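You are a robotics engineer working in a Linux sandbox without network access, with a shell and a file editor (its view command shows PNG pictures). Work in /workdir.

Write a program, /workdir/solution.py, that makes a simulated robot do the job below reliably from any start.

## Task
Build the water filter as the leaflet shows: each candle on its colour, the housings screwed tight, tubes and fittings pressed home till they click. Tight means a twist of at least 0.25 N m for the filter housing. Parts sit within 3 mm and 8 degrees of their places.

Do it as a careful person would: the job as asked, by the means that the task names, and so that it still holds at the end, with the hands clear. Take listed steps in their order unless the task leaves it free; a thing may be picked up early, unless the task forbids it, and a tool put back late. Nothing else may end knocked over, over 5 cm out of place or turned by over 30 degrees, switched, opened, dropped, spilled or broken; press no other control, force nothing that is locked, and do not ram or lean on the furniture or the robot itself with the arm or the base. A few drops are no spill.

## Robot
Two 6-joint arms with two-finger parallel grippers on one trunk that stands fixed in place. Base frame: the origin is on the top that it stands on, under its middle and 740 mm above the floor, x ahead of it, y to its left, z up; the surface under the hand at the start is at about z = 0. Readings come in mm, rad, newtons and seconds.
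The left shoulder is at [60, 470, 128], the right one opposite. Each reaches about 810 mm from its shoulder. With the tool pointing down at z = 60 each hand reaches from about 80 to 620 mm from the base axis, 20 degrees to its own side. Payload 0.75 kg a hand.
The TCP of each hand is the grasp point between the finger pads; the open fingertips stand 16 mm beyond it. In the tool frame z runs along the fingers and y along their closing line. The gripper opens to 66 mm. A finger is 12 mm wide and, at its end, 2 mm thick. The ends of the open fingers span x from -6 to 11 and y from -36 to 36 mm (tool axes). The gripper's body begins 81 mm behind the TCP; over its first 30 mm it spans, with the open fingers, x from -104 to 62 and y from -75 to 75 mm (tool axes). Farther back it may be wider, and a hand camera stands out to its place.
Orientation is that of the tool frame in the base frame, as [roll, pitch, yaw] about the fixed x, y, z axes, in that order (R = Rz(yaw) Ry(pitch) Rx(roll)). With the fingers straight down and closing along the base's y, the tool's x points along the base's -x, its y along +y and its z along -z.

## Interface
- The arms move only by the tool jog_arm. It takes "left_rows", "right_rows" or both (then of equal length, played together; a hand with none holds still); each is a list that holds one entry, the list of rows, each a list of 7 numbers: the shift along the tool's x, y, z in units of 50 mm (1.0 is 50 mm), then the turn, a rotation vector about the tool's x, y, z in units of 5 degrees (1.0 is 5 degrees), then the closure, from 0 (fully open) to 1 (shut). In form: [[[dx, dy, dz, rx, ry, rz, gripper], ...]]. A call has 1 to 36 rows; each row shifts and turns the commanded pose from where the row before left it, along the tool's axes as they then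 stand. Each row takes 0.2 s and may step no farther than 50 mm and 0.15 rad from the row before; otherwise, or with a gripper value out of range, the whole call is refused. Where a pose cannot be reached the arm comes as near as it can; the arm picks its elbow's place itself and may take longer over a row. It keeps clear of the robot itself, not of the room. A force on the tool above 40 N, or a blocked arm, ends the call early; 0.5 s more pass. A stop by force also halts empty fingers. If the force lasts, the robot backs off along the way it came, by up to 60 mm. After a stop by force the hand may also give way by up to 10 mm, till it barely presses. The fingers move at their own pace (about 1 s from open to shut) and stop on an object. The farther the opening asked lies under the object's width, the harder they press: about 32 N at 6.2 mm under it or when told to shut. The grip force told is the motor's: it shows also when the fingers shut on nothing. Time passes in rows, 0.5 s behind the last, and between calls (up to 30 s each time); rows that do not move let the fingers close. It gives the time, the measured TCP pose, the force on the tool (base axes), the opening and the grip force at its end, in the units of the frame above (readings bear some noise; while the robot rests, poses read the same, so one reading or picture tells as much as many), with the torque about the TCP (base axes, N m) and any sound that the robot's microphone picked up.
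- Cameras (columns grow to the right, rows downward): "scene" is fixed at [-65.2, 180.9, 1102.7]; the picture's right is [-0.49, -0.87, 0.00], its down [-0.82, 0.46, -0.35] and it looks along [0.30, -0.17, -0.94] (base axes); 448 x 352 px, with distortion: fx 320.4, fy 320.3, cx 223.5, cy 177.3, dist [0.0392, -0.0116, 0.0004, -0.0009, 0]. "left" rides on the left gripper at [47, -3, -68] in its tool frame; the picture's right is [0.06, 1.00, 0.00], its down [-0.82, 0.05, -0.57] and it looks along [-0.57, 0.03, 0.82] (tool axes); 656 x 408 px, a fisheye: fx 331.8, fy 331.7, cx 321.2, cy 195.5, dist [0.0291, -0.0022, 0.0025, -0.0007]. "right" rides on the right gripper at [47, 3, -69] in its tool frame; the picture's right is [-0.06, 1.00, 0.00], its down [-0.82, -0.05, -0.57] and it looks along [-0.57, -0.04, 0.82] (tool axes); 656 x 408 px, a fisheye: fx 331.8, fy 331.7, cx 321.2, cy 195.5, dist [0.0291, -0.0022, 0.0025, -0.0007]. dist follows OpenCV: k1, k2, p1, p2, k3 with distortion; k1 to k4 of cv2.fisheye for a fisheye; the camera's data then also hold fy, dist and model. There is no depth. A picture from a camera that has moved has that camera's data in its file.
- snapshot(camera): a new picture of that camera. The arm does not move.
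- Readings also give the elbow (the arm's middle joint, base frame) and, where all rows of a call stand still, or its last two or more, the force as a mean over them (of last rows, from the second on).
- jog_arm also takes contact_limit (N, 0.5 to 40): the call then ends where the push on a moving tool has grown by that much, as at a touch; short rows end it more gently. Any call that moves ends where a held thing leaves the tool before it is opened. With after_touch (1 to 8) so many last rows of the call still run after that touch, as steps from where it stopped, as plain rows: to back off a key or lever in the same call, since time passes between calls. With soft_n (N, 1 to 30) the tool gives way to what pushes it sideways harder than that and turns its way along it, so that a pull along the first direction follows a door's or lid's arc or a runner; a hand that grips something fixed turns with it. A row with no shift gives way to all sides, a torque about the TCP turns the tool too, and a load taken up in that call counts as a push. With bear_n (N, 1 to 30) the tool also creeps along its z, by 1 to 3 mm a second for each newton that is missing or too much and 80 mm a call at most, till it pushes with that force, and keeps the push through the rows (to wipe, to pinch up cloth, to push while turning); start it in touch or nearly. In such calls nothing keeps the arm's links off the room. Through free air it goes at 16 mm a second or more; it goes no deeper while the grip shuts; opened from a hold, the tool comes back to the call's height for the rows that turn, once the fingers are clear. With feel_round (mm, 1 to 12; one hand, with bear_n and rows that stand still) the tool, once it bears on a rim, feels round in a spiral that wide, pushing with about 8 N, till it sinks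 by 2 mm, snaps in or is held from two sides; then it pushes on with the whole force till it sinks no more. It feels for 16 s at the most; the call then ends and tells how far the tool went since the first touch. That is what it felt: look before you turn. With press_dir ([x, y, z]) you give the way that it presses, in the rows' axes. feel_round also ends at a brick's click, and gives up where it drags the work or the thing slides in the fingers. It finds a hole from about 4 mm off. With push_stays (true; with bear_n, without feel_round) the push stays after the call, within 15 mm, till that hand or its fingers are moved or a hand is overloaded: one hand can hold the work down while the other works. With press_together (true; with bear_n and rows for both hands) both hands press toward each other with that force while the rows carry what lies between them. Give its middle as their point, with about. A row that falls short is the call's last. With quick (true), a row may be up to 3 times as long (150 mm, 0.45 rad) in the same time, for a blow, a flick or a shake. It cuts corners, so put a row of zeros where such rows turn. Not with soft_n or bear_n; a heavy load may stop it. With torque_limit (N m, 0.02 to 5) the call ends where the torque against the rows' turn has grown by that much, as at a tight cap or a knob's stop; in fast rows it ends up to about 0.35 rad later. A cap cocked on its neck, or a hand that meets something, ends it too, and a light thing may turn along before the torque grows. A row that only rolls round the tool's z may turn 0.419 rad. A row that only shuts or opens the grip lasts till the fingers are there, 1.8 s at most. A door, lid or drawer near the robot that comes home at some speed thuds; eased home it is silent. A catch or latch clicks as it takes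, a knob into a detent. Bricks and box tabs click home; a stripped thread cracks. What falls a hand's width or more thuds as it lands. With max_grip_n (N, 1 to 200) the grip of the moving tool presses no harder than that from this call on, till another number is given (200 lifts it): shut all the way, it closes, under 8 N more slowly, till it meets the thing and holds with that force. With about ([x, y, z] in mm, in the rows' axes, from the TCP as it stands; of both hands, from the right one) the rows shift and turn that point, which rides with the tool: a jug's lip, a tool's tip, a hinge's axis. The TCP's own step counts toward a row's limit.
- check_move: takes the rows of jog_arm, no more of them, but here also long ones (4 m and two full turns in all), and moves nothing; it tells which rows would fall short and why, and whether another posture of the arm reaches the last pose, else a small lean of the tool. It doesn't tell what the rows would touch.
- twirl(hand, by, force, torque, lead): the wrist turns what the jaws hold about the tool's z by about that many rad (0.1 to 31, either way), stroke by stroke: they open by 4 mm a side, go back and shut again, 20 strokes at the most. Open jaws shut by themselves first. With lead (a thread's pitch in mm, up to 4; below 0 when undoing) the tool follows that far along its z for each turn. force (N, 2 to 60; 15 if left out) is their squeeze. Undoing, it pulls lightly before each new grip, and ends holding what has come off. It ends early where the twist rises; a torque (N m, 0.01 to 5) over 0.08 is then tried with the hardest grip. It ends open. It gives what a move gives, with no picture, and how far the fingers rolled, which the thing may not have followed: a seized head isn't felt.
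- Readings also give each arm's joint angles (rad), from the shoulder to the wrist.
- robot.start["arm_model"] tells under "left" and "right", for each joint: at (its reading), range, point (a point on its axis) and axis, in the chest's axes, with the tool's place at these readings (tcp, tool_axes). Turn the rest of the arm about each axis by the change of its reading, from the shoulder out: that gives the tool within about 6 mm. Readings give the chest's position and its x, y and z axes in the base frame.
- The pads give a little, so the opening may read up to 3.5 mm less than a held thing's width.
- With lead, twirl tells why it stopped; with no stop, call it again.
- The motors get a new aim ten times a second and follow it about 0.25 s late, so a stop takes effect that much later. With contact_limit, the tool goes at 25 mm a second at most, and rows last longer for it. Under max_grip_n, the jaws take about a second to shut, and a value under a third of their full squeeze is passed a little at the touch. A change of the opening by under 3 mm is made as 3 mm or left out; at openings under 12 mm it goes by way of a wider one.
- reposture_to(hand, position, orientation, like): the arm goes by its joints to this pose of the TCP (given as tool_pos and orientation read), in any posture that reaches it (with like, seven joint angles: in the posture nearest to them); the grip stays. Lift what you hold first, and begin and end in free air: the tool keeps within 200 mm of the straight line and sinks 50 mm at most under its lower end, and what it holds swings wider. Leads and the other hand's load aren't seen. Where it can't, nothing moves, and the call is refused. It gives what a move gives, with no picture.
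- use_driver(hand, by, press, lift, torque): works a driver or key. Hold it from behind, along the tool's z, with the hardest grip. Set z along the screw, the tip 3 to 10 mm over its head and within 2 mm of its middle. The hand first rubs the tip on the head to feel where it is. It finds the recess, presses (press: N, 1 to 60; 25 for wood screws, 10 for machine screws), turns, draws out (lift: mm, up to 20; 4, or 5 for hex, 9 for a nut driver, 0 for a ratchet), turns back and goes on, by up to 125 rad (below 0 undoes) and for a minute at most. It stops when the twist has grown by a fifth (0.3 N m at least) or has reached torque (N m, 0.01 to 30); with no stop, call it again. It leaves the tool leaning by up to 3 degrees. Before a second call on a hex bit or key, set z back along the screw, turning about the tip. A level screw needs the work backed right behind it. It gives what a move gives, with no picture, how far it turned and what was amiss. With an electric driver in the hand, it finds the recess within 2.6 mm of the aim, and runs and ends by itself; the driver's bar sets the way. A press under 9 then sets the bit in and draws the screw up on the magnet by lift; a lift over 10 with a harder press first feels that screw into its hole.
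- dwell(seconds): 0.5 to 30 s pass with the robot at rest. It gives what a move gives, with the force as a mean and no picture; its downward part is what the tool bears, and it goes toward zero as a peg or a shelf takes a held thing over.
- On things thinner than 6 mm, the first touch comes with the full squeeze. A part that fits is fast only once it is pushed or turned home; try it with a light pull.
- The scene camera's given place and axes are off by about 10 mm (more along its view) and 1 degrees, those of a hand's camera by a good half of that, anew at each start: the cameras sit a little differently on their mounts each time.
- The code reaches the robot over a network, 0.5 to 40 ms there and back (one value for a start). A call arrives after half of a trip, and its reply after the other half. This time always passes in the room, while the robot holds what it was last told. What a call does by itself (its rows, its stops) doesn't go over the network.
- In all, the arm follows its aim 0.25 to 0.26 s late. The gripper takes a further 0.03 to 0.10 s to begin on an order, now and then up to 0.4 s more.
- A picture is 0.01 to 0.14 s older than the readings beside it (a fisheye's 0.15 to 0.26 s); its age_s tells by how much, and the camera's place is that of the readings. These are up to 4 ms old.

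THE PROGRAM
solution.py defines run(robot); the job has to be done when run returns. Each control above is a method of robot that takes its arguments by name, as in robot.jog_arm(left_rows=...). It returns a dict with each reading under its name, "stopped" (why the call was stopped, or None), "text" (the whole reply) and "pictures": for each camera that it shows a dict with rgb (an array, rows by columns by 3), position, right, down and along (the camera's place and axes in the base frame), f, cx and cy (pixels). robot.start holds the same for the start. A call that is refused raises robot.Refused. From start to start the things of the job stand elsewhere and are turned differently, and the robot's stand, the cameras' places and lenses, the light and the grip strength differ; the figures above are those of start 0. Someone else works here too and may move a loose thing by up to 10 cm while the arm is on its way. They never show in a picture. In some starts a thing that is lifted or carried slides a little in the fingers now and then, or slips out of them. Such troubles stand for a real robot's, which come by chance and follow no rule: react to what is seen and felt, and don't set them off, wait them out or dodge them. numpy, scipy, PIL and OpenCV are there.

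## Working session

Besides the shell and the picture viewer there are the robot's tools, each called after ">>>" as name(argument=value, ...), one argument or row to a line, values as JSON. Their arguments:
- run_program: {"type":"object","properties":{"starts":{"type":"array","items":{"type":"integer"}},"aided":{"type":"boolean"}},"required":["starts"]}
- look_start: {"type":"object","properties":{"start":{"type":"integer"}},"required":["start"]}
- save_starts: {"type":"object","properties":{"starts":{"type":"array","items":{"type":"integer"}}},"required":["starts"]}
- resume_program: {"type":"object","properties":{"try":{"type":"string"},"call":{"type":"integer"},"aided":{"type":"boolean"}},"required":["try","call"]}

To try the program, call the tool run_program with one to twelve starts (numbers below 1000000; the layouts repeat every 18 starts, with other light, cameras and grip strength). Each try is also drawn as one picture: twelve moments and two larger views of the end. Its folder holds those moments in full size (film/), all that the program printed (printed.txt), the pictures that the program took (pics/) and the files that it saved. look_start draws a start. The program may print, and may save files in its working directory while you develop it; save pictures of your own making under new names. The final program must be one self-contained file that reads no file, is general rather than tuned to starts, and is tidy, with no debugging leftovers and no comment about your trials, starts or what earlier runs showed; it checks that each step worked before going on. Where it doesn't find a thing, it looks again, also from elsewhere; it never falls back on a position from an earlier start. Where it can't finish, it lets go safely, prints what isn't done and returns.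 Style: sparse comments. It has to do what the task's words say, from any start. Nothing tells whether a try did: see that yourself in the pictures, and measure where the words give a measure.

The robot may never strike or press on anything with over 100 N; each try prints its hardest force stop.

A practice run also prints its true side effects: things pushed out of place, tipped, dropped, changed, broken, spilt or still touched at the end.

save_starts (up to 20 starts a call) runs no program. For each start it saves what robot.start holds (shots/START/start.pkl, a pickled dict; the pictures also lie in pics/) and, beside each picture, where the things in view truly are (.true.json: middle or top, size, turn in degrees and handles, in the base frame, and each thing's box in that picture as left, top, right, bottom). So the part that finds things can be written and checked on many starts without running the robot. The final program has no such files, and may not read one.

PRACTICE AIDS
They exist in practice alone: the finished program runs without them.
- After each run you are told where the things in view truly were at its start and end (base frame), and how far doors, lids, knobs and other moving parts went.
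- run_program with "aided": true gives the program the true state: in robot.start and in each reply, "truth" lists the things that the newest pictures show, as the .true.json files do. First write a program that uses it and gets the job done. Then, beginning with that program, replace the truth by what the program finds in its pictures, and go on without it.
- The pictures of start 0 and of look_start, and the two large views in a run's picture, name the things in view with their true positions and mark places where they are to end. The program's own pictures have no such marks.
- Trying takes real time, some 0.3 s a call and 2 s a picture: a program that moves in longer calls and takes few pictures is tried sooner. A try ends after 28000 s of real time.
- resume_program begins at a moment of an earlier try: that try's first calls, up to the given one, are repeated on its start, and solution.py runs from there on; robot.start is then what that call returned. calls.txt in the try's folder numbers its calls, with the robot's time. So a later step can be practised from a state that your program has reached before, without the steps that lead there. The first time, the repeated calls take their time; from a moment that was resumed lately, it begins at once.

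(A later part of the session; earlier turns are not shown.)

```bash
cd /workdir && sed -n 1,420p src/f_job.py
```

```text
# ---------------------------------------------------------------- taking parts

# How a part is held. low: height of the lowest fingertip on it; bite: from the fingertips to the middle of the contact;
# draw: the lift that frees it from its stand; leans: the best one first; spots: where the part's axis may lie in the tool.
Hold = namedtuple('Hold', 'low bite width opening draw yaws leans banks spots squeeze ease', defaults=((0,), ((3.75, 0),), 200, 14))
ROUND = range(-180, 180, 15)
ROLLED = [side + roll for side in (0, 180) for roll in (0, 18, -18, 36, -36)]
HOLDS = {
    'ring': Hold(-.4, 3, 3.6, 17, 10, (0, 15, -15, 30, -30, 180, 165, -165, 150, -150), (0, 8, -8), spots=((3.75, 26.1), (3.75, -26.1)), squeeze=14, ease=3),
    'candle': Hold(50, 12, 36.5, 56, 10, ROUND, (0, 10, 20, 30, 40)),
    'bung': Hold(10.5, 4, 22.5, 38, 18, ROUND, (0, 15, -15, 25, -25, 35, -35)),
    'housing': Hold(66, 12, 53, 66, 10, ROUND, (0, 8, 16, 24), spots=((1, 0),)),
    'tube': Hold(39, 8, 9, 28, 26, (90, -90), (0, 10, 20, 30, 40), (0, 10, -10, 20, -20)),
    'gauge': Hold(27.5, 7, 39, 56, 26, ROUND, (0, 10, 20, 30, 40)),
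    'elbow': Hold(25, 8, 15, 32, 26, (90, -90), (0, 10, 20, 30, 40)),
    'knob': Hold(4, 7, 26, 42, 10, range(-180, 180, 36), (-25, -35, -15, 0, 15, 25, 35), ease=20),
    'spout': Hold(42, 8, 8, 30, 26, (-15, -5, -25), (42, 49), ease=7),
}
PLAY_IN_HAND = {'ring': spread(1, 3), 'tube': spread((1, .5, 1), (1.5, 2, 1.5)), 'spout': spread((3, .4, 3), (1, 4, 1))}
LYING = {
    'candle': [dict(low=low, opening=opening, yaws=ROLLED) for low in (50, 28, 8) for opening in (56, 44)],
    'housing': [dict(low=low, yaws=ROLLED) for low in (66, 45, 24)],
    'bung': [dict(opening=opening, yaws=ROLLED) for opening in (38, 30)],
    'knob': [dict(opening=opening, yaws=ROLLED) for opening in (42, 34)],
    'gauge': [dict(opening=opening, yaws=ROLLED) for opening in (56, 47)],
    'tube': [dict(low=24, bite=3, width=58.5, opening=66), dict(low=24, bite=3, spots=((3.75, 25), (3.75, -25)), ease=9)],
    'elbow': [*(dict(low=26, bite=5, width=30, opening=opening, spots=((3.75, -7 * side),), yaws=(90 - 90 * side,))
                for side in (1, -1) for opening in (48, 38)), dict(low=8, bite=3, width=9, opening=22)],
}

# How a part goes in. level: its foot when seated; entry: how far above that it meets its socket; top: where fingertips can
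# press it; turns: those at which it fits; sure: how far it has to sink to be in; aside: from where its socket shows well;
# free: how far above its seat it is let go.
Socket = namedtuple('Socket', 'level entry top clicks turns sure aside free', defaults=(None, False, ROUND, 4.5, (0, 0), 0))
SOCKETS = {
    'ring': Socket(30.8, 14, free=17),
    'candle': Socket(DISC, 12, (0, 11, 75)),
    'bung': Socket(109.8, 9, (0, 0, 18), sure=2),
    'housing': Socket(34, 94, aside=(-45, 0)),
    'tube': Socket(29, 19, (0, 0, 53.5), True, (0, 180)),
    'gauge': Socket(29, 19, (0, 0, 43), True, (0,)),
    'elbow': Socket(29, 19, (0, 0, 41), True, (0,), aside=(20, 6)),
    'knob': Socket(35.5, 11, (0, 0, 19), True),
    'spout': Socket(29, 19, None, True, (0,), aside=(7, -24)),
}
PITCH, TURNS, TIGHT = 3., 3., .6

# The leaflet: each part with its place on the head.
STEPS = [(name, shift(x, y, SOCKETS[name.split()[-1]].level) @ turn('z', 180 * (name == 'spout'))) for name, x, y in [
    *((colour + ' candle' if sort == 'candle' else sort, 0, y) for sort in ('ring', 'candle', 'bung', 'housing') for colour, y in BOSSES.items()),
    ('tube', NEAR_ROW, -45), ('tube', NEAR_ROW, 45), ('gauge', NEAR_ROW, 120), ('elbow', 0, 147.9), ('spout', 0, -147.9), ('knob', NEAR_ROW, -120)]]


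Way = namedtuple('Way', 'effort hold G place')


def faces_right(part, off):
    return any(abs(yaw_of(turn('z', yaw) @ off)) < 8 for yaw in SOCKETS[part.sort].turns) or part.sort == 'gauge'


def seats(part, place):
    """The turns in which a part may enter its socket. A fallen elbow can be stood there askew, to be turned afterwards."""
    more = {'gauge': ROUND, 'elbow': (45, -45, 135, -135)}.get(part.sort, ()) if part.fallen else ()
    turns = [turn('z', yaw) for yaw in (*SOCKETS[part.sort].turns, *more)]
    return [(0 if faces_right(part, T) else 20 + abs(yaw_of(T)) / 4, place @ T) for T in turns]


def heading_to(arm, point):
    return np.degrees(np.arctan2(*(point - arm.points[1])[1::-1]))


def grasp_pose(hold, yaw, lean, bank, spot):
    slant = np.radians(min(abs(lean), 90))
    height = hold.low + hold.bite * np.cos(slant) + 5 * np.sin(slant)
    return hand_at([0, 0, height], yaw, lean, bank) @ shift(-spot[0], -spot[1], hold.bite - 15)


def holds_for(part):
    hold = HOLDS[part.sort]
    if part.sort == 'ring' and part.fallen:
        return [hold._replace(yaws=ROUND, leans=(0, 12, -12), banks=(0, 15, -15, 35, -35), opening=13, ease=6)]
    if not part.fallen or tilt_of(part.T) < 20:
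        return [hold]
    leans = (0, *(sign * lean for sign in (1, -1) for lean in (10, 20, 30, 35, 40, 45, 50, 60, 75, 90, 105, 120, 130, 140)))
    level = hold._replace(yaws=(0, 180), leans=leans, banks=(0,))
    holds = [level._replace(**change) for change in LYING[part.sort]]
    if tilt_of(part.T) > 160:
        return [holds[0]._replace(yaws=range(-180, 180, 18), leans=(*leans, 160, -160, 180), low=FALLEN[part.name].middle - 5)]
    return holds + [hold] if tilt_of(part.T) < 45 else holds


def grasps(part, hold):
    """The tool's poses on a part, each with a penalty for its slant and for how much the ground shortens its bite."""
    for bank, lean, spot, yaw in product(hold.banks, hold.leans, hold.spots, hold.yaws):
        G, short = grasp_pose(hold, yaw, lean, bank, spot), 0.
        A = part.T @ G
        if A[2, 2] > -.55:
            continue
        if part.fallen:
            tips = apply(A, list(product((-1.2, 8.7), (-hold.width / 2, hold.width / 2), [15])))
            short = max(part.lowest(part.T) + .3 - tips[:, 2].min(), 0) / -A[2, 2]
        if short < hold.bite + 1:
            slant = min(((lean - hold.leans[0]) / hold.ease) ** 2, 15) + (bank / 10) ** 2 + (2 * short / hold.bite) ** 2
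            yield G @ shift(z=-short), slant + (30 * A[2, 1] ** 2 + 20 / (hold.opening - hold.width) if part.fallen else 0)


class Job:
    def __init__(self, robot):
        self.robot = robot
        self.right, self.left = Arm(robot, 'right'), Arm(robot, 'left')
        self.room = Room([self.right, self.left])
        self.loads = {self.right: None, self.left: None}
        self.busy = None

    def park(self, arm):
        part = self.loads[arm]
        if part:
            travel(self.room, arm, shift(z=SOCKETS[part.sort].entry + 18) @ self.room.head @ part.place @ inv(part.hold), part)
        else:
            travel(self.room, arm, hand_at([280, np.sign(arm.points[0, 1]) * 400, 260]))

    def use(self, arm):
        if self.busy not in (None, arm):
            self.park(self.busy)
        self.busy = arm

    def prepare(self):
        room, right, left = self.room, self.right, self.left
        left.move(hand_at([280, 400, 280]))
        room.head = calibrate(right)
        right.closure, pictures = 0., []
        for spot, yaw, lean in (((330, -60, 225), 20, 12), ((350, -280, 230), 0, 15), ((400, -420, 230), 0, 10),
                                ((270, -400, 230), -85, 12), ((175, -343, 220), -90, 23)):
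            right.move(hand_at(spot, yaw, lean), wait=1)
            pictures.append(right.look())
        right.move(hand_at([280, -400, 260]))
        room.wall = find_border(pictures[3:], -90, 450, 1000)[0]
        leaflet, length = find_border(pictures[:3], 0, room.head[0, 3] + 70, LEAFLET + 15)
        room.leaflet = None if leaflet is None else (leaflet, max(LEAFLET - length / 2, length / 2))
        calibrate(left, room.head)
        left.closure = 0.
        for spot, yaw, lean in (((340, 200, 225), -60, 5), ((170, 180, 225), -60, 5)):
            left.move(hand_at(spot, yaw, lean), wait=1)
            pictures.append(left.look())
        left.move(hand_at([280, 400, 260]))
        for picture in pictures:
            room.update(picture)
        room.map_ground(pictures)

    def plan(self, arm, part, places, to_table=False):
        """The best way to hold a part so that it can go to one of some places, each given with a penalty."""
        room, socket, posts, starts, ways, costs, bound = self.room, SOCKETS[part.sort], self.room.posts(part), [], [], {}, 400
        for hold in holds_for(part):
            wide, narrow = hand_points(hold.opening), hand_points(min(hold.width + 10, OPEN))
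            for G, effort in grasps(part, hold):
                A = part.T @ G
                if to_table or G[2, 2] < -.6:
                    effort += 15 * sum(np.abs(to_vec(inv(A) @ T) / spread(8, 12)).max() < 1 for T in part.tried)
                    stops = [A, A @ shift(z=-50), part.slide @ A, shift(z=hold.draw + 15) @ part.slide @ A]
                    starts.append((effort + cost(room, arm, stops, wide, posts, bound - effort, part.fallen), hold, G, narrow))
        for effort, hold, G, hand in sorted(starts, key=lambda start: start[0]):
            for penalty, place in places:
                B = shift(z=socket.free) @ room.head @ place @ G
                key = (hold.width, *B[:3].round(2).flat)
                if effort + penalty < bound and B[2, 2] < -.6:
                    if key not in costs:
                        stops = [B, B @ shift(z=-40), shift(z=35 if to_table else socket.entry + 18) @ B]
                        costs[key] = cost(room, arm, stops, hand, posts, bound - effort, to_table)
                    ways.append(Way(effort + penalty + costs[key], hold, G, place))
                    bound = min(bound, ways[-1].effort + 10)
        ways = {id(way.G): way for way in sorted(ways, key=lambda way: -way.effort)}.values()
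        for way in sorted(ways, key=lambda way: way.effort)[:15]:
            if way.effort < bound and arm.may_go(part.T @ way.G) and arm.may_go(part.slide @ part.T @ way.G):
                return way
        return Way(np.inf, None, None, None)

    def look_at(self, arm, spot, *how, **more):
        """A picture of a spot, or none if the arm cannot get to see it."""
        arm.closure, T = 0., vantage(self.room, arm, spot, *how, **more)
        way = None if T is None else route(self.room, arm, T)
        if way is None:
            return []
        follow(arm, way)
        return [arm.look()]

    def search(self, arm, part):
        """Pictures of where a part or its like was last seen, then of the places round there, then of the whole table."""
        known = [other.T[:2, 3] for other in [part] + self.room.parts if other.sort == part.sort and other.T is not None and not other.fitted]
        last = known[0] if known else self.room.head[:2, 3]
        spots = sorted(product((430, 290, 150), range(-540, 200, 140)), key=lambda spot: np.linalg.norm(spot - last))
        for spot in [last + step for step in ((0, 0), (-80, 0), (80, 0), (0, 80), (0, -80))] + spots:
            yield from self.look_at(arm, spot, sought=part if part.lost else None)

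    def find(self, arm, part):
        for k, picture in enumerate(self.search(arm, part)):
            if part in self.room.update(picture) or part.T is not None and part.moved and self.room.confirm(picture, part):
                return
            log(' not seen', self.robot.n)
            if part.moved and k == 2:
                break
            if k == 4:
                part.T = None
        part.lost = True
        raise Trouble('no %s stands ready' % part.name)

    def find_fallen(self, arm, part, place):
        """Seeks a part in any pose, and makes sure of it from several sides."""
        room, fallen, doubted = self.room, FALLEN[part.name], []
        for picture in self.search(arm, part):
            guesses = [found.T for found in room.sight_fallen(picture, part)]
            spots = [spot for spot in (T @ shift(z=fallen.middle) for T in guesses) if sum(apart(spot, other) < 25 for other in doubted) < 2]
            log(' sought', self.robot.n, len(guesses), [T[:3, 3] for T in spots[:1]])
            if not spots:
                continue
            pictures = self.look_at(arm, spots[0][:3, 3], 200, sought=part)
            for _ in range(2):
                pictures += self.look_at(arm, spots[0][:3, 3], 180, 25, pictures, part)
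            best = room.pin_down([picture] + pictures, part)
            log(' lies', self.robot.n, best.T[:3, 3], tilt_of(best.T), part.lowest(best.T), best.hits, best.tried, nt(self, part, best.T))
            if best.hits > max(.45 * best.tried, 70) and -6 < part.lowest(best.T) < 140:
                room.map_ground([picture] + pictures, fallen.colour)
                part.lies(best.T)
                off = inv(room.head @ place) @ part.T
                part.fitted = np.hypot(*off[:2, 3]) < 3.5 and off[2, 3] < 13 and tilt_of(off) < 25 and faces_right(part, off)
                part.place = place @ turn('z', yaw_of(off))
                return
            doubted.append(spots[0])
        raise Trouble('no %s is found' % part.name)

    def see_spout(self, arm, spout):
        """Only from straight above does the hook show which way it points."""
        return any(self.room.confirm(picture, spout) for picture in self.look_at(arm, apply(spout.T, [0, 20, 0]), 330, -15))

    def track(self, arm, part, mm, degrees, needed=True):
        """Sees again where a part is that the hand is about to take."""
        sigma = spread((mm, mm, .5), (.3, .3, degrees if part.sort in ('tube', 'elbow', 'knob') else .01))
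        middle = pose(p=part.T[:3, 3])
        if part.fallen:
            sigma, middle = spread((mm, mm, .3), (.3, .3, degrees / 3)), part.middle(part.T)
        model = placed(part.model or part.kind.model, inv(middle) @ part.T)
        found = refine(arm.look().behind(self.room.screens(part)), model, middle, sigma, (2 * mm + 6, 10, 6, 3, 2), around(mm), .5)
        log(' track', self.robot.n, dg(inv(middle) @ found.T), found.hits, found.tried)
        if found.hits >= max((.25 if part.fallen else .33) * found.tried, 12):
            part.T = found.T @ inv(middle) @ part.T
        elif needed:
            raise Trouble('the %s is not where it was' % part.name)

    def grasp(self, arm, part, way):
        _, hold, G, place = way
        if G is None:
            raise Trouble('the %s cannot be reached' % part.name)
        log(' plan', arm.side, round(way.effort), 'lean', round(tilt_of(G @ DOWN)), 'from', (part.T @ G)[:3, 2], 'to', (place @ G)[:3, 2], hold.width)
        arm.closure = 1 - hold.opening / OPEN
        part.tried.append(part.T @ G)
        travel(self.room, arm, part.T @ G @ shift(z=-50))
        self.track(arm, part, 7, 8)
        arm.reach(part.T @ G @ shift(z=-28), part.T @ G @ shift(z=-8), stride=12)
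        self.track(arm, part, 2, 2, len(part.tried) < 2)
        arm.settle(part.T @ G, within=1.3, height=.7, tries=5)
        pads = shift(3.75, 0, 15 - hold.bite)
        off = to_vec(inv(arm.tool @ pads) @ part.T @ G @ pads)
        log(' at', dg(from_vec(off)), arm.force)
        if np.linalg.norm(off[:3]) > 5:
            raise Trouble('the hand does not get to the %s' % part.name)
        part.hold, part.width, part.place = pads @ from_vec(off * [1, 0, 1, 0, 1, 0]) @ inv(G @ pads), hold.width, place
        part.fitted, part.moved, part.mishaps, part.source = False, True, 0, part.slide @ part.T
        self.loads[arm], arm.heard = part, ''
        arm.grip(0, max_grip_n=hold.squeeze)
        log(' width', arm.width, arm.reply[arm.side + '_finger_force'])
        self.check_hold(arm)
        if part.slide[:3, 3].any():
            slide, part.slide = part.slide, np.eye(4)
            arm.reach(slide @ arm.tool, stride=7)

    def take(self, arm, part, way):
        self.grasp(arm, part, way)
        arm.reach(shift(z=way.hold.draw + 15) @ arm.tool, stride=8)
        self.check_hold(arm)

    def rests(self, arm, part):
        """Places on the bare table for a part, the better the more upright it is and the easier it is taken from there."""
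        room, fitter = self.room, self.right if self.loads[self.right] in (None, part) else self.left
        fitter = arm if part.sort == 'gauge' else fitter
        hand, posts, places = hand_points(min(HOLDS[part.sort].opening + 10, OPEN)), room.posts(part), []

        def efforts(arm, spot, lean):
            poses = [hand_at(spot + 20 * UP, yaw, lean) for yaw in range(0, 360, 36)]
            return np.minimum([cost(room, arm, [T, T @ shift(z=-50)], hand, posts, 200, True) for T in poses], 200)

        spot, _ = min(room.bare_spots(), key=lambda bare: np.sort(efforts(fitter, bare[0], 45))[:4].mean() + min(efforts(arm, bare[0], 25)) - 3 * bare[1])
        for tilt in FALLEN[part.name].rests:
            slant = 0 if tilt == 180 and part.sort == 'candle' else tilt
            for (k, effort), face in product(enumerate(efforts(fitter, spot, slant % 180 / 2)), (0, 180) if part.sort in FLAT else ROLLED):
                T = turn('z', 36 * k) @ turn('y', -tilt) @ turn('z', face)
                places.append((15 + slant / 3 + effort, inv(room.head) @ pose(p=spot - [*part.middle(T)[:2, 3], part.lowest(T)]) @ T))
        return sorted(places, key=lambda place: place[0])

    def lay_down(self, arm, part):
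        """Puts the held part on the bare table, to take it afresh."""
        room, hand = self.room, hand_points(min(part.width + 12, OPEN))

        def effort(penalty, place):
            T = room.head @ place @ inv(part.hold)
            return penalty + cost(room, arm, [T, T @ shift(z=-40), shift(z=35) @ T], hand, room.posts(part), low=True)

        for _, place in sorted(self.rests(arm, part), key=lambda rest: effort(*rest))[:8]:
            rest = room.head @ place
            way = route(room, arm, shift(z=35) @ rest @ inv(part.hold), part)
            if way:
                break
        log(' lay', self.robot.n, rest[:3, 3], tilt_of(rest))
        follow(arm, way)
        self.see_hold(arm, arm.look())
        arm.move(shift(z=12) @ rest @ inv(part.hold), rest @ inv(part.hold), stride=4, contact_limit=25)
        self.let_go(arm)
        part.fallen, part.relays, part.tried = True, part.relays + 1, part.tried[:1]
        self.recover(arm)

    def holds(self, arm):
        width = self.loads[arm].width
        return abs(arm.width - width) < min(4, .5 * width)

    def check_hold(self, arm):
        part = self.loads[arm]
        if not self.holds(arm):
            raise Trouble('the %s is not in the fingers' % part.name)
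        part.T = arm.tool @ part.hold

    def see_hold(self, arm, picture):
        """Learns how the part lies in the fingers now; tells whether that could be made out."""
        self.check_hold(arm)
        part, pads = self.loads[arm], shift(4, 0, 7)
        model = placed(part.model or part.kind.whole or part.kind.model, inv(pads) @ part.hold)
        sigma = PLAY_IN_HAND.get(part.sort, spread((1, .3, 1), (.3, 2, .5)))
        slips = [turn('y', sign * angle) for angle in (10, 22, 35, 48) for sign in (1, -1)]
        slips += [shift(x, 0, z) for x, z in ((0, 4), (4, 0), (-4, 0), (0, -4), (0, 9), (4, 5))]
        if part.sort == 'spout':
            slips += [pose(p=-way * part.hold[:3, 2]) @ turn('y', angle) for way in (7, 14, 21, 28) for angle in (0, -10, 10, -20)]
        found = refine(picture, model, arm.tool @ pads, sigma, (16, 10, 6, 3, 2), slips, .75)
        if found.hits < .6 * found.tried:
            slips += [turn(axis, angle) for axis in 'xz' for angle in (12, -12, 25, -25, 40, -40)]
            rolled = refine(picture, model, arm.tool @ pads, spread((3, 1, 3), 6), (24, 16, 10, 6, 3, 2), slips, .75)
            log(' rolled', self.robot.n, dg(inv(arm.tool @ pads) @ rolled.T), rolled.hits, rolled.tried, 'not', found.hits)
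            found = rolled if rolled.hits > 1.25 * found.hits else found
        log(' hand', self.robot.n, dg(inv(arm.tool @ pads) @ found.T), found.hits, found.tried)
        clear = found.hits > .35 * found.tried
        if clear:
            part.hold = inv(arm.tool) @ found.T @ inv(pads) @ part.hold
        part.T = arm.tool @ part.hold
        return clear

    def see_head(self, picture, part):
        """The head as it stands in this picture, which is truer close by than the arm's own reckoning."""
        room = self.room
        picture = picture.behind(room.screens(part) + ([] if part.sort == 'ring' else list(part.posts() + [0, 0, 1, 0, 0])))
        found = refine(picture, room.assembly, room.head, spread((3, 3, 1), (.15, .15, .5)), (14, 8, 5, 3, 2), around(5) + around(12, 8), .5)
        log(' head', dg(inv(room.head) @ found.T), found.hits, found.tried)
        if found.tried < 30:
            return room.head
        room.head_lost = found.hits < max((.2 if part.mishaps else .35) * found.tried, 15)
        if room.head_lost:
            raise Trouble('the head is not where it was')
        if apart(found.T @ part.place, room.head @ part.place) > 2.5 and found.hits > 50:
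            room.move_head(found.T)
        return found.T

    def find_head_again(self, arm):
        room = self.room
        travel(room, arm, vantage(room, arm, apply(room.head, [-30, 100 * (arm is self.left), 0]), 370), self.loads[arm])
        picture = arm.look()
        nudges = [step @ turn('z', yaw) for k in range(7) for step in around(17 * k, max(6 * k, 1)) for yaw in (0, 8, -8)]
        found = refine(picture, room.assembly, room.head, spread((15, 15, 1), (.2, .2, 6)), (16, 8, 4, 2), nudges, .5)
        log(' head again', self.robot.n, dg(inv(room.head) @ found.T), found.hits, found.tried)
        if found.hits > max(.3 * found.tried, 80):
            room.move_head(found.T)
        room.head_lost = False

    def hover(self, arm, place, height, aside=(0, 0)):
        """Holds the part over its place; returns that place as seen from there."""
        part = self.loads[arm]
        self.check_hold(arm)
        arm.reach(self.room.head @ shift(*aside, height) @ place @ inv(part.hold), stride=10)
        picture = arm.look()
        clear, T = self.see_hold(arm, picture), shift(z=SOCKETS[part.sort].free) @ self.room.head @ place @ inv(part.hold)
        spare = self.room.spare(T, hand_points(arm.width), self.room.posts(part))
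        log(' spare', round(spare, 1))
        if part.name in FALLEN and not (clear and spare > -6 and arm.joints_for(T) is not None):
            part.lost = True
            raise Trouble('the %s sits badly in the fingers' % part.name)
        return self.see_head(picture, part) @ place

    def height(self, arm, seat):
        return (inv(seat) @ arm.tool @ self.loads[arm].hold)[2, 3]

    def is_in(self, arm, part, seat, height):
        """Whether the held part has clicked, or else looks to be in its socket below some height."""
        if 'snap' in arm.heard:
            return True
        self.see_hold(arm, arm.look())
        off = inv(seat) @ part.T
        log(' seen', dg(off), nt(self, part, seat))
        return off[2, 3] < height and np.hypot(*off[:2, 3]) < 6.5 and tilt_of(off) < 12

    def sink(self, arm, part, seat):
        """Lowers the held part onto its socket, and feels for the opening if it lands on the rim."""
        socket = SOCKETS[part.sort]
        entry, inside = socket.entry, socket.entry - socket.sure
        for level in (entry - 3.5, max(entry - 8, 3)):
            arm.move(seat @ shift(z=level) @ inv(part.hold), stride=3)
            log(' in', dg(inv(seat) @ arm.tool @ part.hold), arm.force)
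            if not inside < self.height(arm, seat) < level + 1.5:
                break
        for force in (9, 12) if part.sort == 'bung' else ():
            if self.height(arm, seat) > inside:
                arm.bear(-force * UP, part.hold[:3, 3])
                log(' borne', dg(inv(seat) @ arm.tool @ part.hold), arm.force)
        if self.height(arm, seat) > inside and part.sort != 'bung':
            arm.push(5, bear_n=5, feel_round=4, press_dir=[float(v) for v in -arm.tool[2, :3]])
```

```bash
cd /workdir && sed -n 420,820p src/f_job.py
```

```text
            arm.push(5, bear_n=5, feel_round=4, press_dir=[float(v) for v in -arm.tool[2, :3]])
            log(' felt', dg(inv(seat) @ arm.tool @ part.hold), arm.force)

    def enter(self, arm, part):
        """Brings the held part into its socket."""
        socket = SOCKETS[part.sort]
        travel(self.room, arm, shift(z=socket.entry + 18) @ self.room.head @ part.place @ inv(part.hold), part)
        for nudge in [np.eye(4)] * 2 + around(1.5, 3):
            seat = self.hover(arm, part.place, socket.entry + 8, socket.aside)
            if any(socket.aside):
                arm.reach(seat @ shift(z=socket.entry + 8) @ inv(part.hold), stride=8)
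            arm.settle(seat @ nudge @ shift(z=socket.entry + 2.5) @ inv(part.hold), part.hold[:3, 3], .7, 1.2)
            log(' over', self.robot.n, dg(inv(seat) @ arm.tool @ part.hold), nt(self, part, seat))
            arm.heard = ''
            self.sink(arm, part, seat @ nudge)
            if self.is_in(arm, part, seat, socket.entry - socket.sure + .5):
                return seat
            arm.move(shift(z=socket.entry + 8 - self.height(arm, seat)) @ arm.tool, stride=5)
        raise Trouble('the %s does not go in' % part.name)

    def press(self, arm, part, seat):
        """Presses the held part straight down, ever harder, till it clicks or is home."""
        clicks = SOCKETS[part.sort].clicks
        while self.height(arm, seat) > 4:
            before = self.height(arm, seat)
            arm.move(seat @ shift(z=max(before - 7, 1.5)) @ inv(part.hold), stride=3.5)
            log(' down', dg(inv(seat) @ arm.tool @ part.hold), arm.force)
            if self.height(arm, seat) > before - 2.5:
                break
        for force in (12, 16, 20, 24, 28, 31, 34, 36):
            arm.bear(-force * UP, part.hold[:3, 3])
            height = self.height(arm, seat)
            log(' press', force, dg(inv(seat) @ arm.tool @ part.hold), arm.force, arm.heard, nt(self, part, seat))
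            if height < (-9 if part.sort == 'spout' else -3.5) or ('snap' in arm.heard and force >= 20 if clicks else force >= 24 and height < .8):
                break
        arm.bear(-2 * UP, part.hold[:3, 3])
        if clicks and not self.is_in(arm, part, seat, 8):
            raise Trouble('the %s has missed its socket' % part.name)

    def hook(self, arm, part):
        """Hooks the ring's far side over its boss and draws it snug, so that it falls home when let go."""
        grip = unit(apply(inv(part.hold), [3.75, 0, 13]) * [1, 1, 0])
        dip = pose(p=26 * grip) @ pose(rot(np.radians(8) * np.cross(grip, UP))) @ pose(p=-26 * grip)
        travel(self.room, arm, shift(z=44) @ self.room.head @ part.place @ dip @ inv(part.hold), part)
        seat = self.hover(arm, part.place @ dip, 32) @ inv(dip)
        level = DISC + 2.2 - part.place[2, 3] - apply(inv(part.hold), [(-1.2, 0, 15), (8.7, 0, 15)])[:, 2].min()
        for slack, height, within in ((3, 7, 1.), (3, 0, 1.5), (-1, 0, .6)):
            arm.settle(seat @ pose(p=(level + height) * UP - slack * grip) @ dip @ inv(part.hold), part.hold[:3, 3], within, 1., 5)
            log(' hook', self.robot.n, dg(inv(seat) @ arm.tool @ part.hold), grip, arm.force)
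        self.check_hold(arm)

    def cover(self, arm, part):
        """Lowers a housing over its candle onto the thread."""
        travel(self.room, arm, shift(z=112) @ self.room.head @ part.place @ inv(part.hold), part)
        seat = self.hover(arm, part.place, 106, SOCKETS['housing'].aside)
        arm.reach(seat @ shift(z=104) @ inv(part.hold), stride=15)
        arm.settle(seat @ shift(z=97) @ inv(part.hold), part.hold[:3, 3], 1.5, 3)
        arm.reach(*(seat @ shift(z=height) @ inv(part.hold) for height in (75, 45)), stride=8)
        seat = self.hover(arm, part.place, 20)
        arm.settle(seat @ shift(z=13.7) @ inv(part.hold), part.hold[:3, 3], .6, 2)
        log(' over', self.robot.n, dg(inv(seat) @ arm.tool @ part.hold), arm.force)
        arm.move(seat @ shift(z=5.7) @ inv(part.hold), stride=3, wait=1)
        log(' in', dg(inv(seat) @ arm.tool @ part.hold), arm.force)
        if (inv(seat) @ arm.tool @ part.hold)[2, 3] > 12.7:
            raise Trouble('the housing does not get down to its thread')
        return seat

    def screw(self, arm, seat):
        """Turns a housing down stroke by stroke: briskly at first, slowly near the end of its thread."""
        heading = heading_to(arm, seat[:3, 3])
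        turned, stroke, brisk = 0., 2.4, 2 * np.pi * TURNS - .9
        arm.reach(hand_at(apply(seat, [0, 0, 90]), np.degrees(np.arctan2(-arm.tool[0, 1], arm.tool[1, 1]))))
        while turned < 2 * np.pi * (TURNS + 1):
            start = hand_at(apply(seat, [0, 0, 82.7 + PITCH * max(TURNS - turned / 2 / np.pi, 0)]), heading + np.degrees(stroke / 2))
            arm.reach(start)
            arm.settle(start, (0, 0, 0), 1, 3, 3)
            if abs(arm.grip(0, max_grip_n=200) - HOLDS['housing'].width) > 4:
                raise Trouble('the housing is not in the fingers')
            first, stopped = arm.q[5], None
            quick = np.clip(brisk - turned, 0, stroke)
            for angle, step in ((quick, .3), (stroke - quick, .035)):
                n = int(np.ceil(angle / step))
                if n and not stopped:
                    row = [0., 0., float(PITCH * angle / n / 2 / np.pi / 50), 0., 0., float(np.degrees(angle / n) / 5), 1.]
                    stopped = arm.jog([row] * n, torque_limit=.2)['stopped']
            turned += arm.q[5] - first
            log(' turn', self.robot.n, round(np.degrees(turned)), dg(inv(start) @ arm.tool), arm.force, arm.torque, nt(self, 'housing', seat))
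            if stopped:
                for _ in range(12):
                    arm.jog([[0., 0., 0., 0., 0., .15, 1.]] + arm.still(3))
                    log('   tight', dg(inv(start) @ arm.tool), arm.torque, nt(self, 'housing', seat))
                    if arm.torque[2] > TIGHT:
                        arm.grip(OPEN)
                        return
            arm.grip(OPEN)
        self.reseat(arm, seat, heading)
        raise Trouble('the housing does not come tight')

    def reseat(self, arm, seat, heading):
        """A housing that spins freely has missed its thread: lifts it a little and sets it down again."""
        T = hand_at(apply(seat, [0, 0, 80]), heading)
        arm.reach(T)
        arm.settle(T, (0, 0, 0), 1, 2, 4)
        arm.grip(0)
        arm.move(shift(z=15) @ T, stride=3)
        arm.settle(shift(z=15) @ T, (0, 0, 80), .7, 6, 4)
        arm.move(shift(z=6) @ T, stride=2, wait=1)
        log(' reseated', dg(inv(T) @ arm.tool), arm.force, nt(self, 'housing', seat))
        arm.grip(OPEN)

    def let_go(self, arm):
        part = self.loads[arm]
        part.T, part.hold, self.loads[arm] = arm.tool @ part.hold, None, None
        arm.grip(min(max(arm.width, part.width) + 12, OPEN))

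    def inspect(self, arm, part, leeway=0.):
        """Draws back and tells whether a part is home: by its click, or else by how it looks."""
        room, socket = self.room, SOCKETS[part.sort]
        arm.back_off(80 if part.sort == 'spout' else 40)
        part.T = room.head @ part.place
        if socket.clicks and 'snap' in arm.heard:
            log(' AFTER snap', self.robot.n, nt(self, part, part.T))
            return True
        if part.sort == 'ring':
            arm.move(pose(p=(part.T - arm.tool)[:3, 3] * [1, 1, 0]) @ arm.tool)
        arm.grip(OPEN)
        picture = arm.look()
        head = self.see_head(picture, part)
        screens = room.screens(part) + (list(posts_at(head, HEAD_POSTS)) if part.sort == 'ring' else [])
        found = refine(picture.behind(screens), part.kind.model, head @ part.place, spread(3, 4), nudges=[shift(z=6), shift(z=12), *around(4)], enough=.5)
        off = inv(head @ part.place) @ found.T
        log(' AFTER', part.sort, self.robot.n, dg(off), found.hits, found.tried, nt(self, part, found.T), arm.heard)
        if part.sort == 'housing':
            room.move_head(head)
        part.T = room.head @ part.place @ off
        there = found.hits > .35 * found.tried and np.hypot(*off[:2, 3]) < 4
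        part.fitted = there or part.sort == 'housing'
        part.lost = not part.fitted and part.name in FALLEN
        height, tilt = {'ring': (1.7, 4), 'bung': (1., 6)}.get(part.sort, (2., 6))
        return there and off[2, 3] < height + leeway and tilt_of(off) < tilt and not socket.clicks

    def poise(self, arm, part, poses):
        """Brings the shut fingers over the best of some poses; returns that pose as seen from there."""
        posts, hand = self.room.posts(part), hand_points(0)
        T = min(poses, key=lambda T: (tilt_of(T @ DOWN) / 5) ** 2 + cost(self.room, arm, [T, shift(z=25) @ T], hand, posts))
        arm.closure = .5
        travel(self.room, arm, shift(z=25) @ T)
        T = inv(self.room.head) @ T
        T = self.see_head(arm.look(), part) @ T
        arm.grip(0, max_grip_n=200)
        return T

    def tamp(self, arm, part):
        """Presses a part that stands too high home with the fingertips."""
        socket, seat = SOCKETS[part.sort], self.room.head @ part.place
        top = apply(seat, socket.top)
        T = self.poise(arm, part, [hand_at(top, yaw_of(seat) + yaw, lean) @ shift(-3.75, 0, -15)
                                   for yaw in HOLDS[part.sort].yaws for lean in (0, 10, 20)])
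        arm.settle(pose(p=apply(part.T, socket.top) - top + 4 * UP) @ T, within=.7)
        arm.move(T, stride=3)
        foot = apply(inv(T), seat[:3, 3])
        for force in (10, 17, 24, 30, 34, 36) if socket.clicks else (10, 17, 24, 30):
            if 'snap' not in arm.heard and arm.tool[2, 3] > T[2, 3] - 4:
                arm.bear(force * unit(seat[:3, 3] - top), foot)
                log(' tamp', force, dg(inv(T) @ arm.tool), arm.force, arm.heard, nt(self, part, seat))
        arm.bear(-2 * UP, foot)

    def nudge(self, arm, part):
        """Strokes the high side of a ring that hangs askew outward and down over its boss."""
        out, middle = -unit(part.T[:3, 2] * [1, 1, 0]), (self.room.head @ part.place)[:3, 3] * [1, 1, 0]
        heading = np.degrees(np.arctan2(out[1], out[0]))
        T = self.poise(arm, part, [hand_at(middle + 22.5 * out + 55 * UP, heading + back + yaw) @ shift(edge, 0, -15)
                                   for back, edge in ((0, -8.7), (180, 1.2)) for yaw in (0, 25, -25)])
        arm.settle(T, within=.7, height=1.5)
        sunk = 8.5
        for outward in (1, 2.7, 3.5):
            arm.move(pose(p=outward * out - max(min(sunk + 1.5, 11.5), sunk) * UP) @ T, stride=3)
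            sunk = T[2, 3] - arm.tool[2, 3]
            log(' nudge', dg(inv(T) @ arm.tool), arm.force, nt(self, part, T))
        if sunk > 9.3:
            arm.bear(0 * UP, [3.75, 0, 15])
            arm.settle(pose(p=2.8 * out - 7.5 * UP) @ T, within=.7, height=1.5, tries=4)
            arm.move(pose(p=3.8 * out - 17 * UP) @ T, stride=3)
            log(' nudge', dg(inv(T) @ arm.tool), arm.force, nt(self, part, T))

    def fetch(self, arm, part, place):
        """Gets a part into the hand, fit to go to its place; tells whether that needs no further step."""
        if part.lost:
            if part.hold is not None:
                self.lay_down(arm, part)
            self.find_fallen(arm, part, place)
            return False
        if part.sort == 'spout':
            self.present_spout(part, place)
        elif not part.fallen:
            self.find(arm, part)
        part.lost = part.fallen or len(part.tried) > 1 and part.name in FALLEN
        way = direct = self.plan(arm, part, seats(part, place))
        if part.fallen and direct.effort > 60 + 50 * part.relays:
            relay = self.plan(arm, part, self.rests(arm, part), True)
            log(' relay?', direct.effort, relay.effort)
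            way = relay if relay.effort < direct.effort + 10 else direct
        self.take(arm, part, way)
        part.lost = way is not direct
        return way is direct

    def attempt(self, arm, part, place):
        """One step toward fitting a part, from wherever it is now; tells whether it is home."""
        part.fitted &= part.sort != 'spout'
        if part.fitted and part.sort != 'housing':
            (self.nudge if part.sort == 'ring' else self.tamp)(arm, part)
            home = self.inspect(arm, part, .9 * (part.sort != 'ring'))
            part.fitted &= home or not SOCKETS[part.sort].clicks
            return home
        if (part.lost or part.hold is None and not part.fitted) and not self.fetch(arm, part, place):
            return False
        seat = self.room.head @ place
        if part.sort == 'ring':
            self.hook(arm, part)
        elif part.sort != 'housing':
            seat = self.enter(arm, part)
            if not faces_right(part, inv(place) @ part.place):
                self.let_go(arm)
                part.lost = True
                self.recover(arm)
                return False
            self.press(arm, part, seat)
        elif not part.fitted:
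            seat = self.cover(arm, part)
        else:
            arm.closure = 0.
            travel(self.room, arm, hand_at(apply(seat, [0, 0, 135]), heading_to(arm, seat[:3, 3])))
        if not part.fitted:
            self.let_go(arm)
            part.fitted, part.fallen, part.model = True, False, None
        if part.sort == 'housing':
            self.screw(arm, seat)
        return self.inspect(arm, part)

    def recover(self, arm):
        """Gets the hand out of the work after a mishap."""
        part = self.loads[arm]
        if part:
            arm.jog(arm.still(3))
            part.mishaps += 1
            part.lost |= part.name in FALLEN and part.mishaps > 1
            if not self.holds(arm):
                part.T, part.hold, self.loads[arm] = arm.tool @ part.hold, None, None
                part.lost |= part.name in FALLEN and np.linalg.norm((part.T - part.source)[:3, 3]) > 8
        if not self.loads[arm] and arm.tool[2, 3] < 150:
            arm.grip(min(arm.width + 10, OPEN))
            arm.back_off(30)
        if arm.tool[2, 3] < 215:
            arm.move(raised(arm, arm.tool, min(arm.tool[2, 3] + 110, 225)), stride=15)

    def put_back(self, arm):
        part = self.loads[arm]
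        if not part:
            return
        home = part.source @ inv(part.hold)
        travel(self.room, arm, shift(z=HOLDS[part.sort].draw + 15) @ home, part)
        arm.settle(shift(z=HOLDS[part.sort].draw) @ home, part.hold[:3, 3])
        arm.move(home, stride=4, contact_limit=25)
        self.let_go(arm)
        self.recover(arm)

    def persist(self, step, failure, tries=5):
        """Repeats a step till it tells that it has worked."""
        for _ in range(tries):
            try:
                if self.room.head_lost:
                    self.find_head_again(self.busy)
                if step():
                    return
            except Trouble as trouble:
                log(' TROUBLE', self.robot.n, trouble)
                self.recover(self.busy)
        raise Trouble(failure)

    def choose_arm(self, part, place):
        arms = [self.left, self.right] if part.sort in IN_TRAY else [self.right]
        arms = [arm for arm in arms if self.loads[arm] is (None if part.hold is None else part)]
        if len(arms) > 1 and part.T is not None:
            arms.sort(key=lambda arm: arm is not self.busy if part.fitted else np.linalg.norm(part.T[:3, 3] - arm.points[1]))
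            if not (part.fitted or part.lost):
                arms.sort(key=lambda arm: self.plan(arm, part, seats(part, place)).effort)
        self.use(arms[0])
        return arms[0]

    def install(self, name, place):
        parts = [part for part in self.room.parts if part.name == name and not part.done]
        if name != 'bung':
            parts.sort(key=lambda part: np.inf if part.T is None else np.linalg.norm(part.T[:3, 3] - self.right.points[1]))
        part, self.right.heard, self.left.heard = parts[0], '', ''
        log('=====', part.name, self.robot.n, self.robot.t)
        self.persist(lambda: self.attempt(self.choose_arm(part, place), part, place), 'the %s could not be fitted' % name, 20)
        part.done = True

    def clear_way(self, name, place):
        if name == 'bung' and place[1, 3] > 0:
            self.persist(self.free_bungs, 'the bungs cannot be reached')
        if name == 'elbow':
            self.persist(self.fetch_spout, 'the spout cannot be taken')

    def free_bungs(self):
        """Slides the strip of bungs out of the corner beside the plinth; it is slid back with the last of them."""
        arm, parts = self.right, self.room.parts
        bungs = [part for part in parts if part.name == 'bung']
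        places = seats(bungs[0], shift(z=SOCKETS['bung'].level))
        log('===== slide', self.robot.n)
        self.use(arm)
        for bung in bungs:
            if bung.T is None:
                self.find(arm, bung)
        bungs.sort(key=lambda bung: bung.T[0, 3])
        parts[:] = bungs + [part for part in parts if part not in bungs]
        self.find(arm, bungs[1])
        stands, way, efforts = [bung.T for bung in bungs], unit((bungs[2].T - bungs[0].T)[:3, 3] * [1, 1, 0]), {}
        for distance in range(0, 121, 20):
            for bung, T in zip(bungs, stands):
                bung.T = pose(p=distance * way) @ T
            efforts[distance] = self.plan(arm, bungs[0], places).effort + distance / 8 + 8 * (distance > 0)
            if efforts[distance] < 20 + distance / 8:
                break
        for bung, T in zip(bungs, stands):
            bung.T = T
        slide = pose(p=min(efforts, key=efforts.get) * way)
        log(' efforts', efforts)
        if slide[:3, 3].any():
            bungs[2].slide = slide
            self.grasp(arm, bungs[2], self.plan(arm, bungs[2], places))
            self.let_go(arm)
            bungs[2].slide = inv(slide)
            for bung in bungs[:2]:
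                bung.T = slide @ bung.T
        return True

    def fetch_spout(self):
        """The spout stands in the way of the elbow, so it is taken up before its turn."""
        spout, place = self.room.parts[-1], dict(STEPS)['spout']
        log('===== fetch spout', self.robot.n)
        if spout.hold is None:
            self.fetch(self.right, spout, place)
        self.use(self.left)
        return True

    def present_spout(self, spout, place):
        """The left hand turns the spout in its tray, so that the right hand can take it the way round that it needs."""
        left, right = self.left, self.right
        self.use(right if spout.moved and spout.T[1, 3] < 0 else left)
        if spout.moved:
            self.see_spout(self.busy, spout)
        else:
            self.find(left, next(part for part in self.room.parts if part.name == 'elbow'))
        stand, way, efforts = spout.T, unit((right.points[1] - spout.T[:3, 3]) * [1, 1, 0]), {}

        def turned(T, angle, distance):
            return upright(T[:3, 3] + distance * way, angle) @ pose(T[:3, :3])

        for angle, distance in product((0, 25, 45, 65), (0, 15, 30)) if stand[1, 3] > 0 else [(0, 0)]:
            spout.T = turned(stand, angle, distance)
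            efforts[angle, distance] = self.plan(right, spout, [(0, place)]).effort + angle / 15 + distance / 3 + 3 * (angle + distance > 0)
        spout.T, change = stand, np.array(min(efforts, key=efforts.get))
        log(' turn spout', *change)
        if change.any():
            self.use(left)
            self.grasp(left, spout, self.plan(left, spout, [(0, inv(self.room.head) @ turned(stand, *change))]))
            left.reach(*(shift(z=2) @ turned(spout.T, *share * change) @ inv(spout.hold) for share in np.linspace(0, 1, 15)))
            left.reach(shift(z=-2) @ left.tool)
            self.check_hold(left)
            self.let_go(left)
            left.back_off(80)
            self.see_spout(left, spout)
        self.use(right)

    def finish(self):
        """Puts back whatever is still held and takes both hands clear of the work."""
        for arm in sorted(self.loads, key=lambda arm: arm is not self.busy):
            for step in (self.recover, self.put_back, self.park):
                try:
                    step(arm)
                except (Trouble, self.robot.Refused) as trouble:
                    print('While clearing away:', trouble)


def run(robot):
    job, left_to_do = Job(robot), list(STEPS)
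    try:
        job.prepare()
        while left_to_do:
            job.clear_way(*left_to_do[0])
            job.install(*left_to_do[0])
            left_to_do.pop(0)
        print('The water filter is built.')
    except (Trouble, robot.Refused) as trouble:
        print('Stopped: %s. Not fitted: %s.' % (trouble, ', '.join(name for name, _ in left_to_do)))
    if job.room.head is not None:
        job.finish()
```

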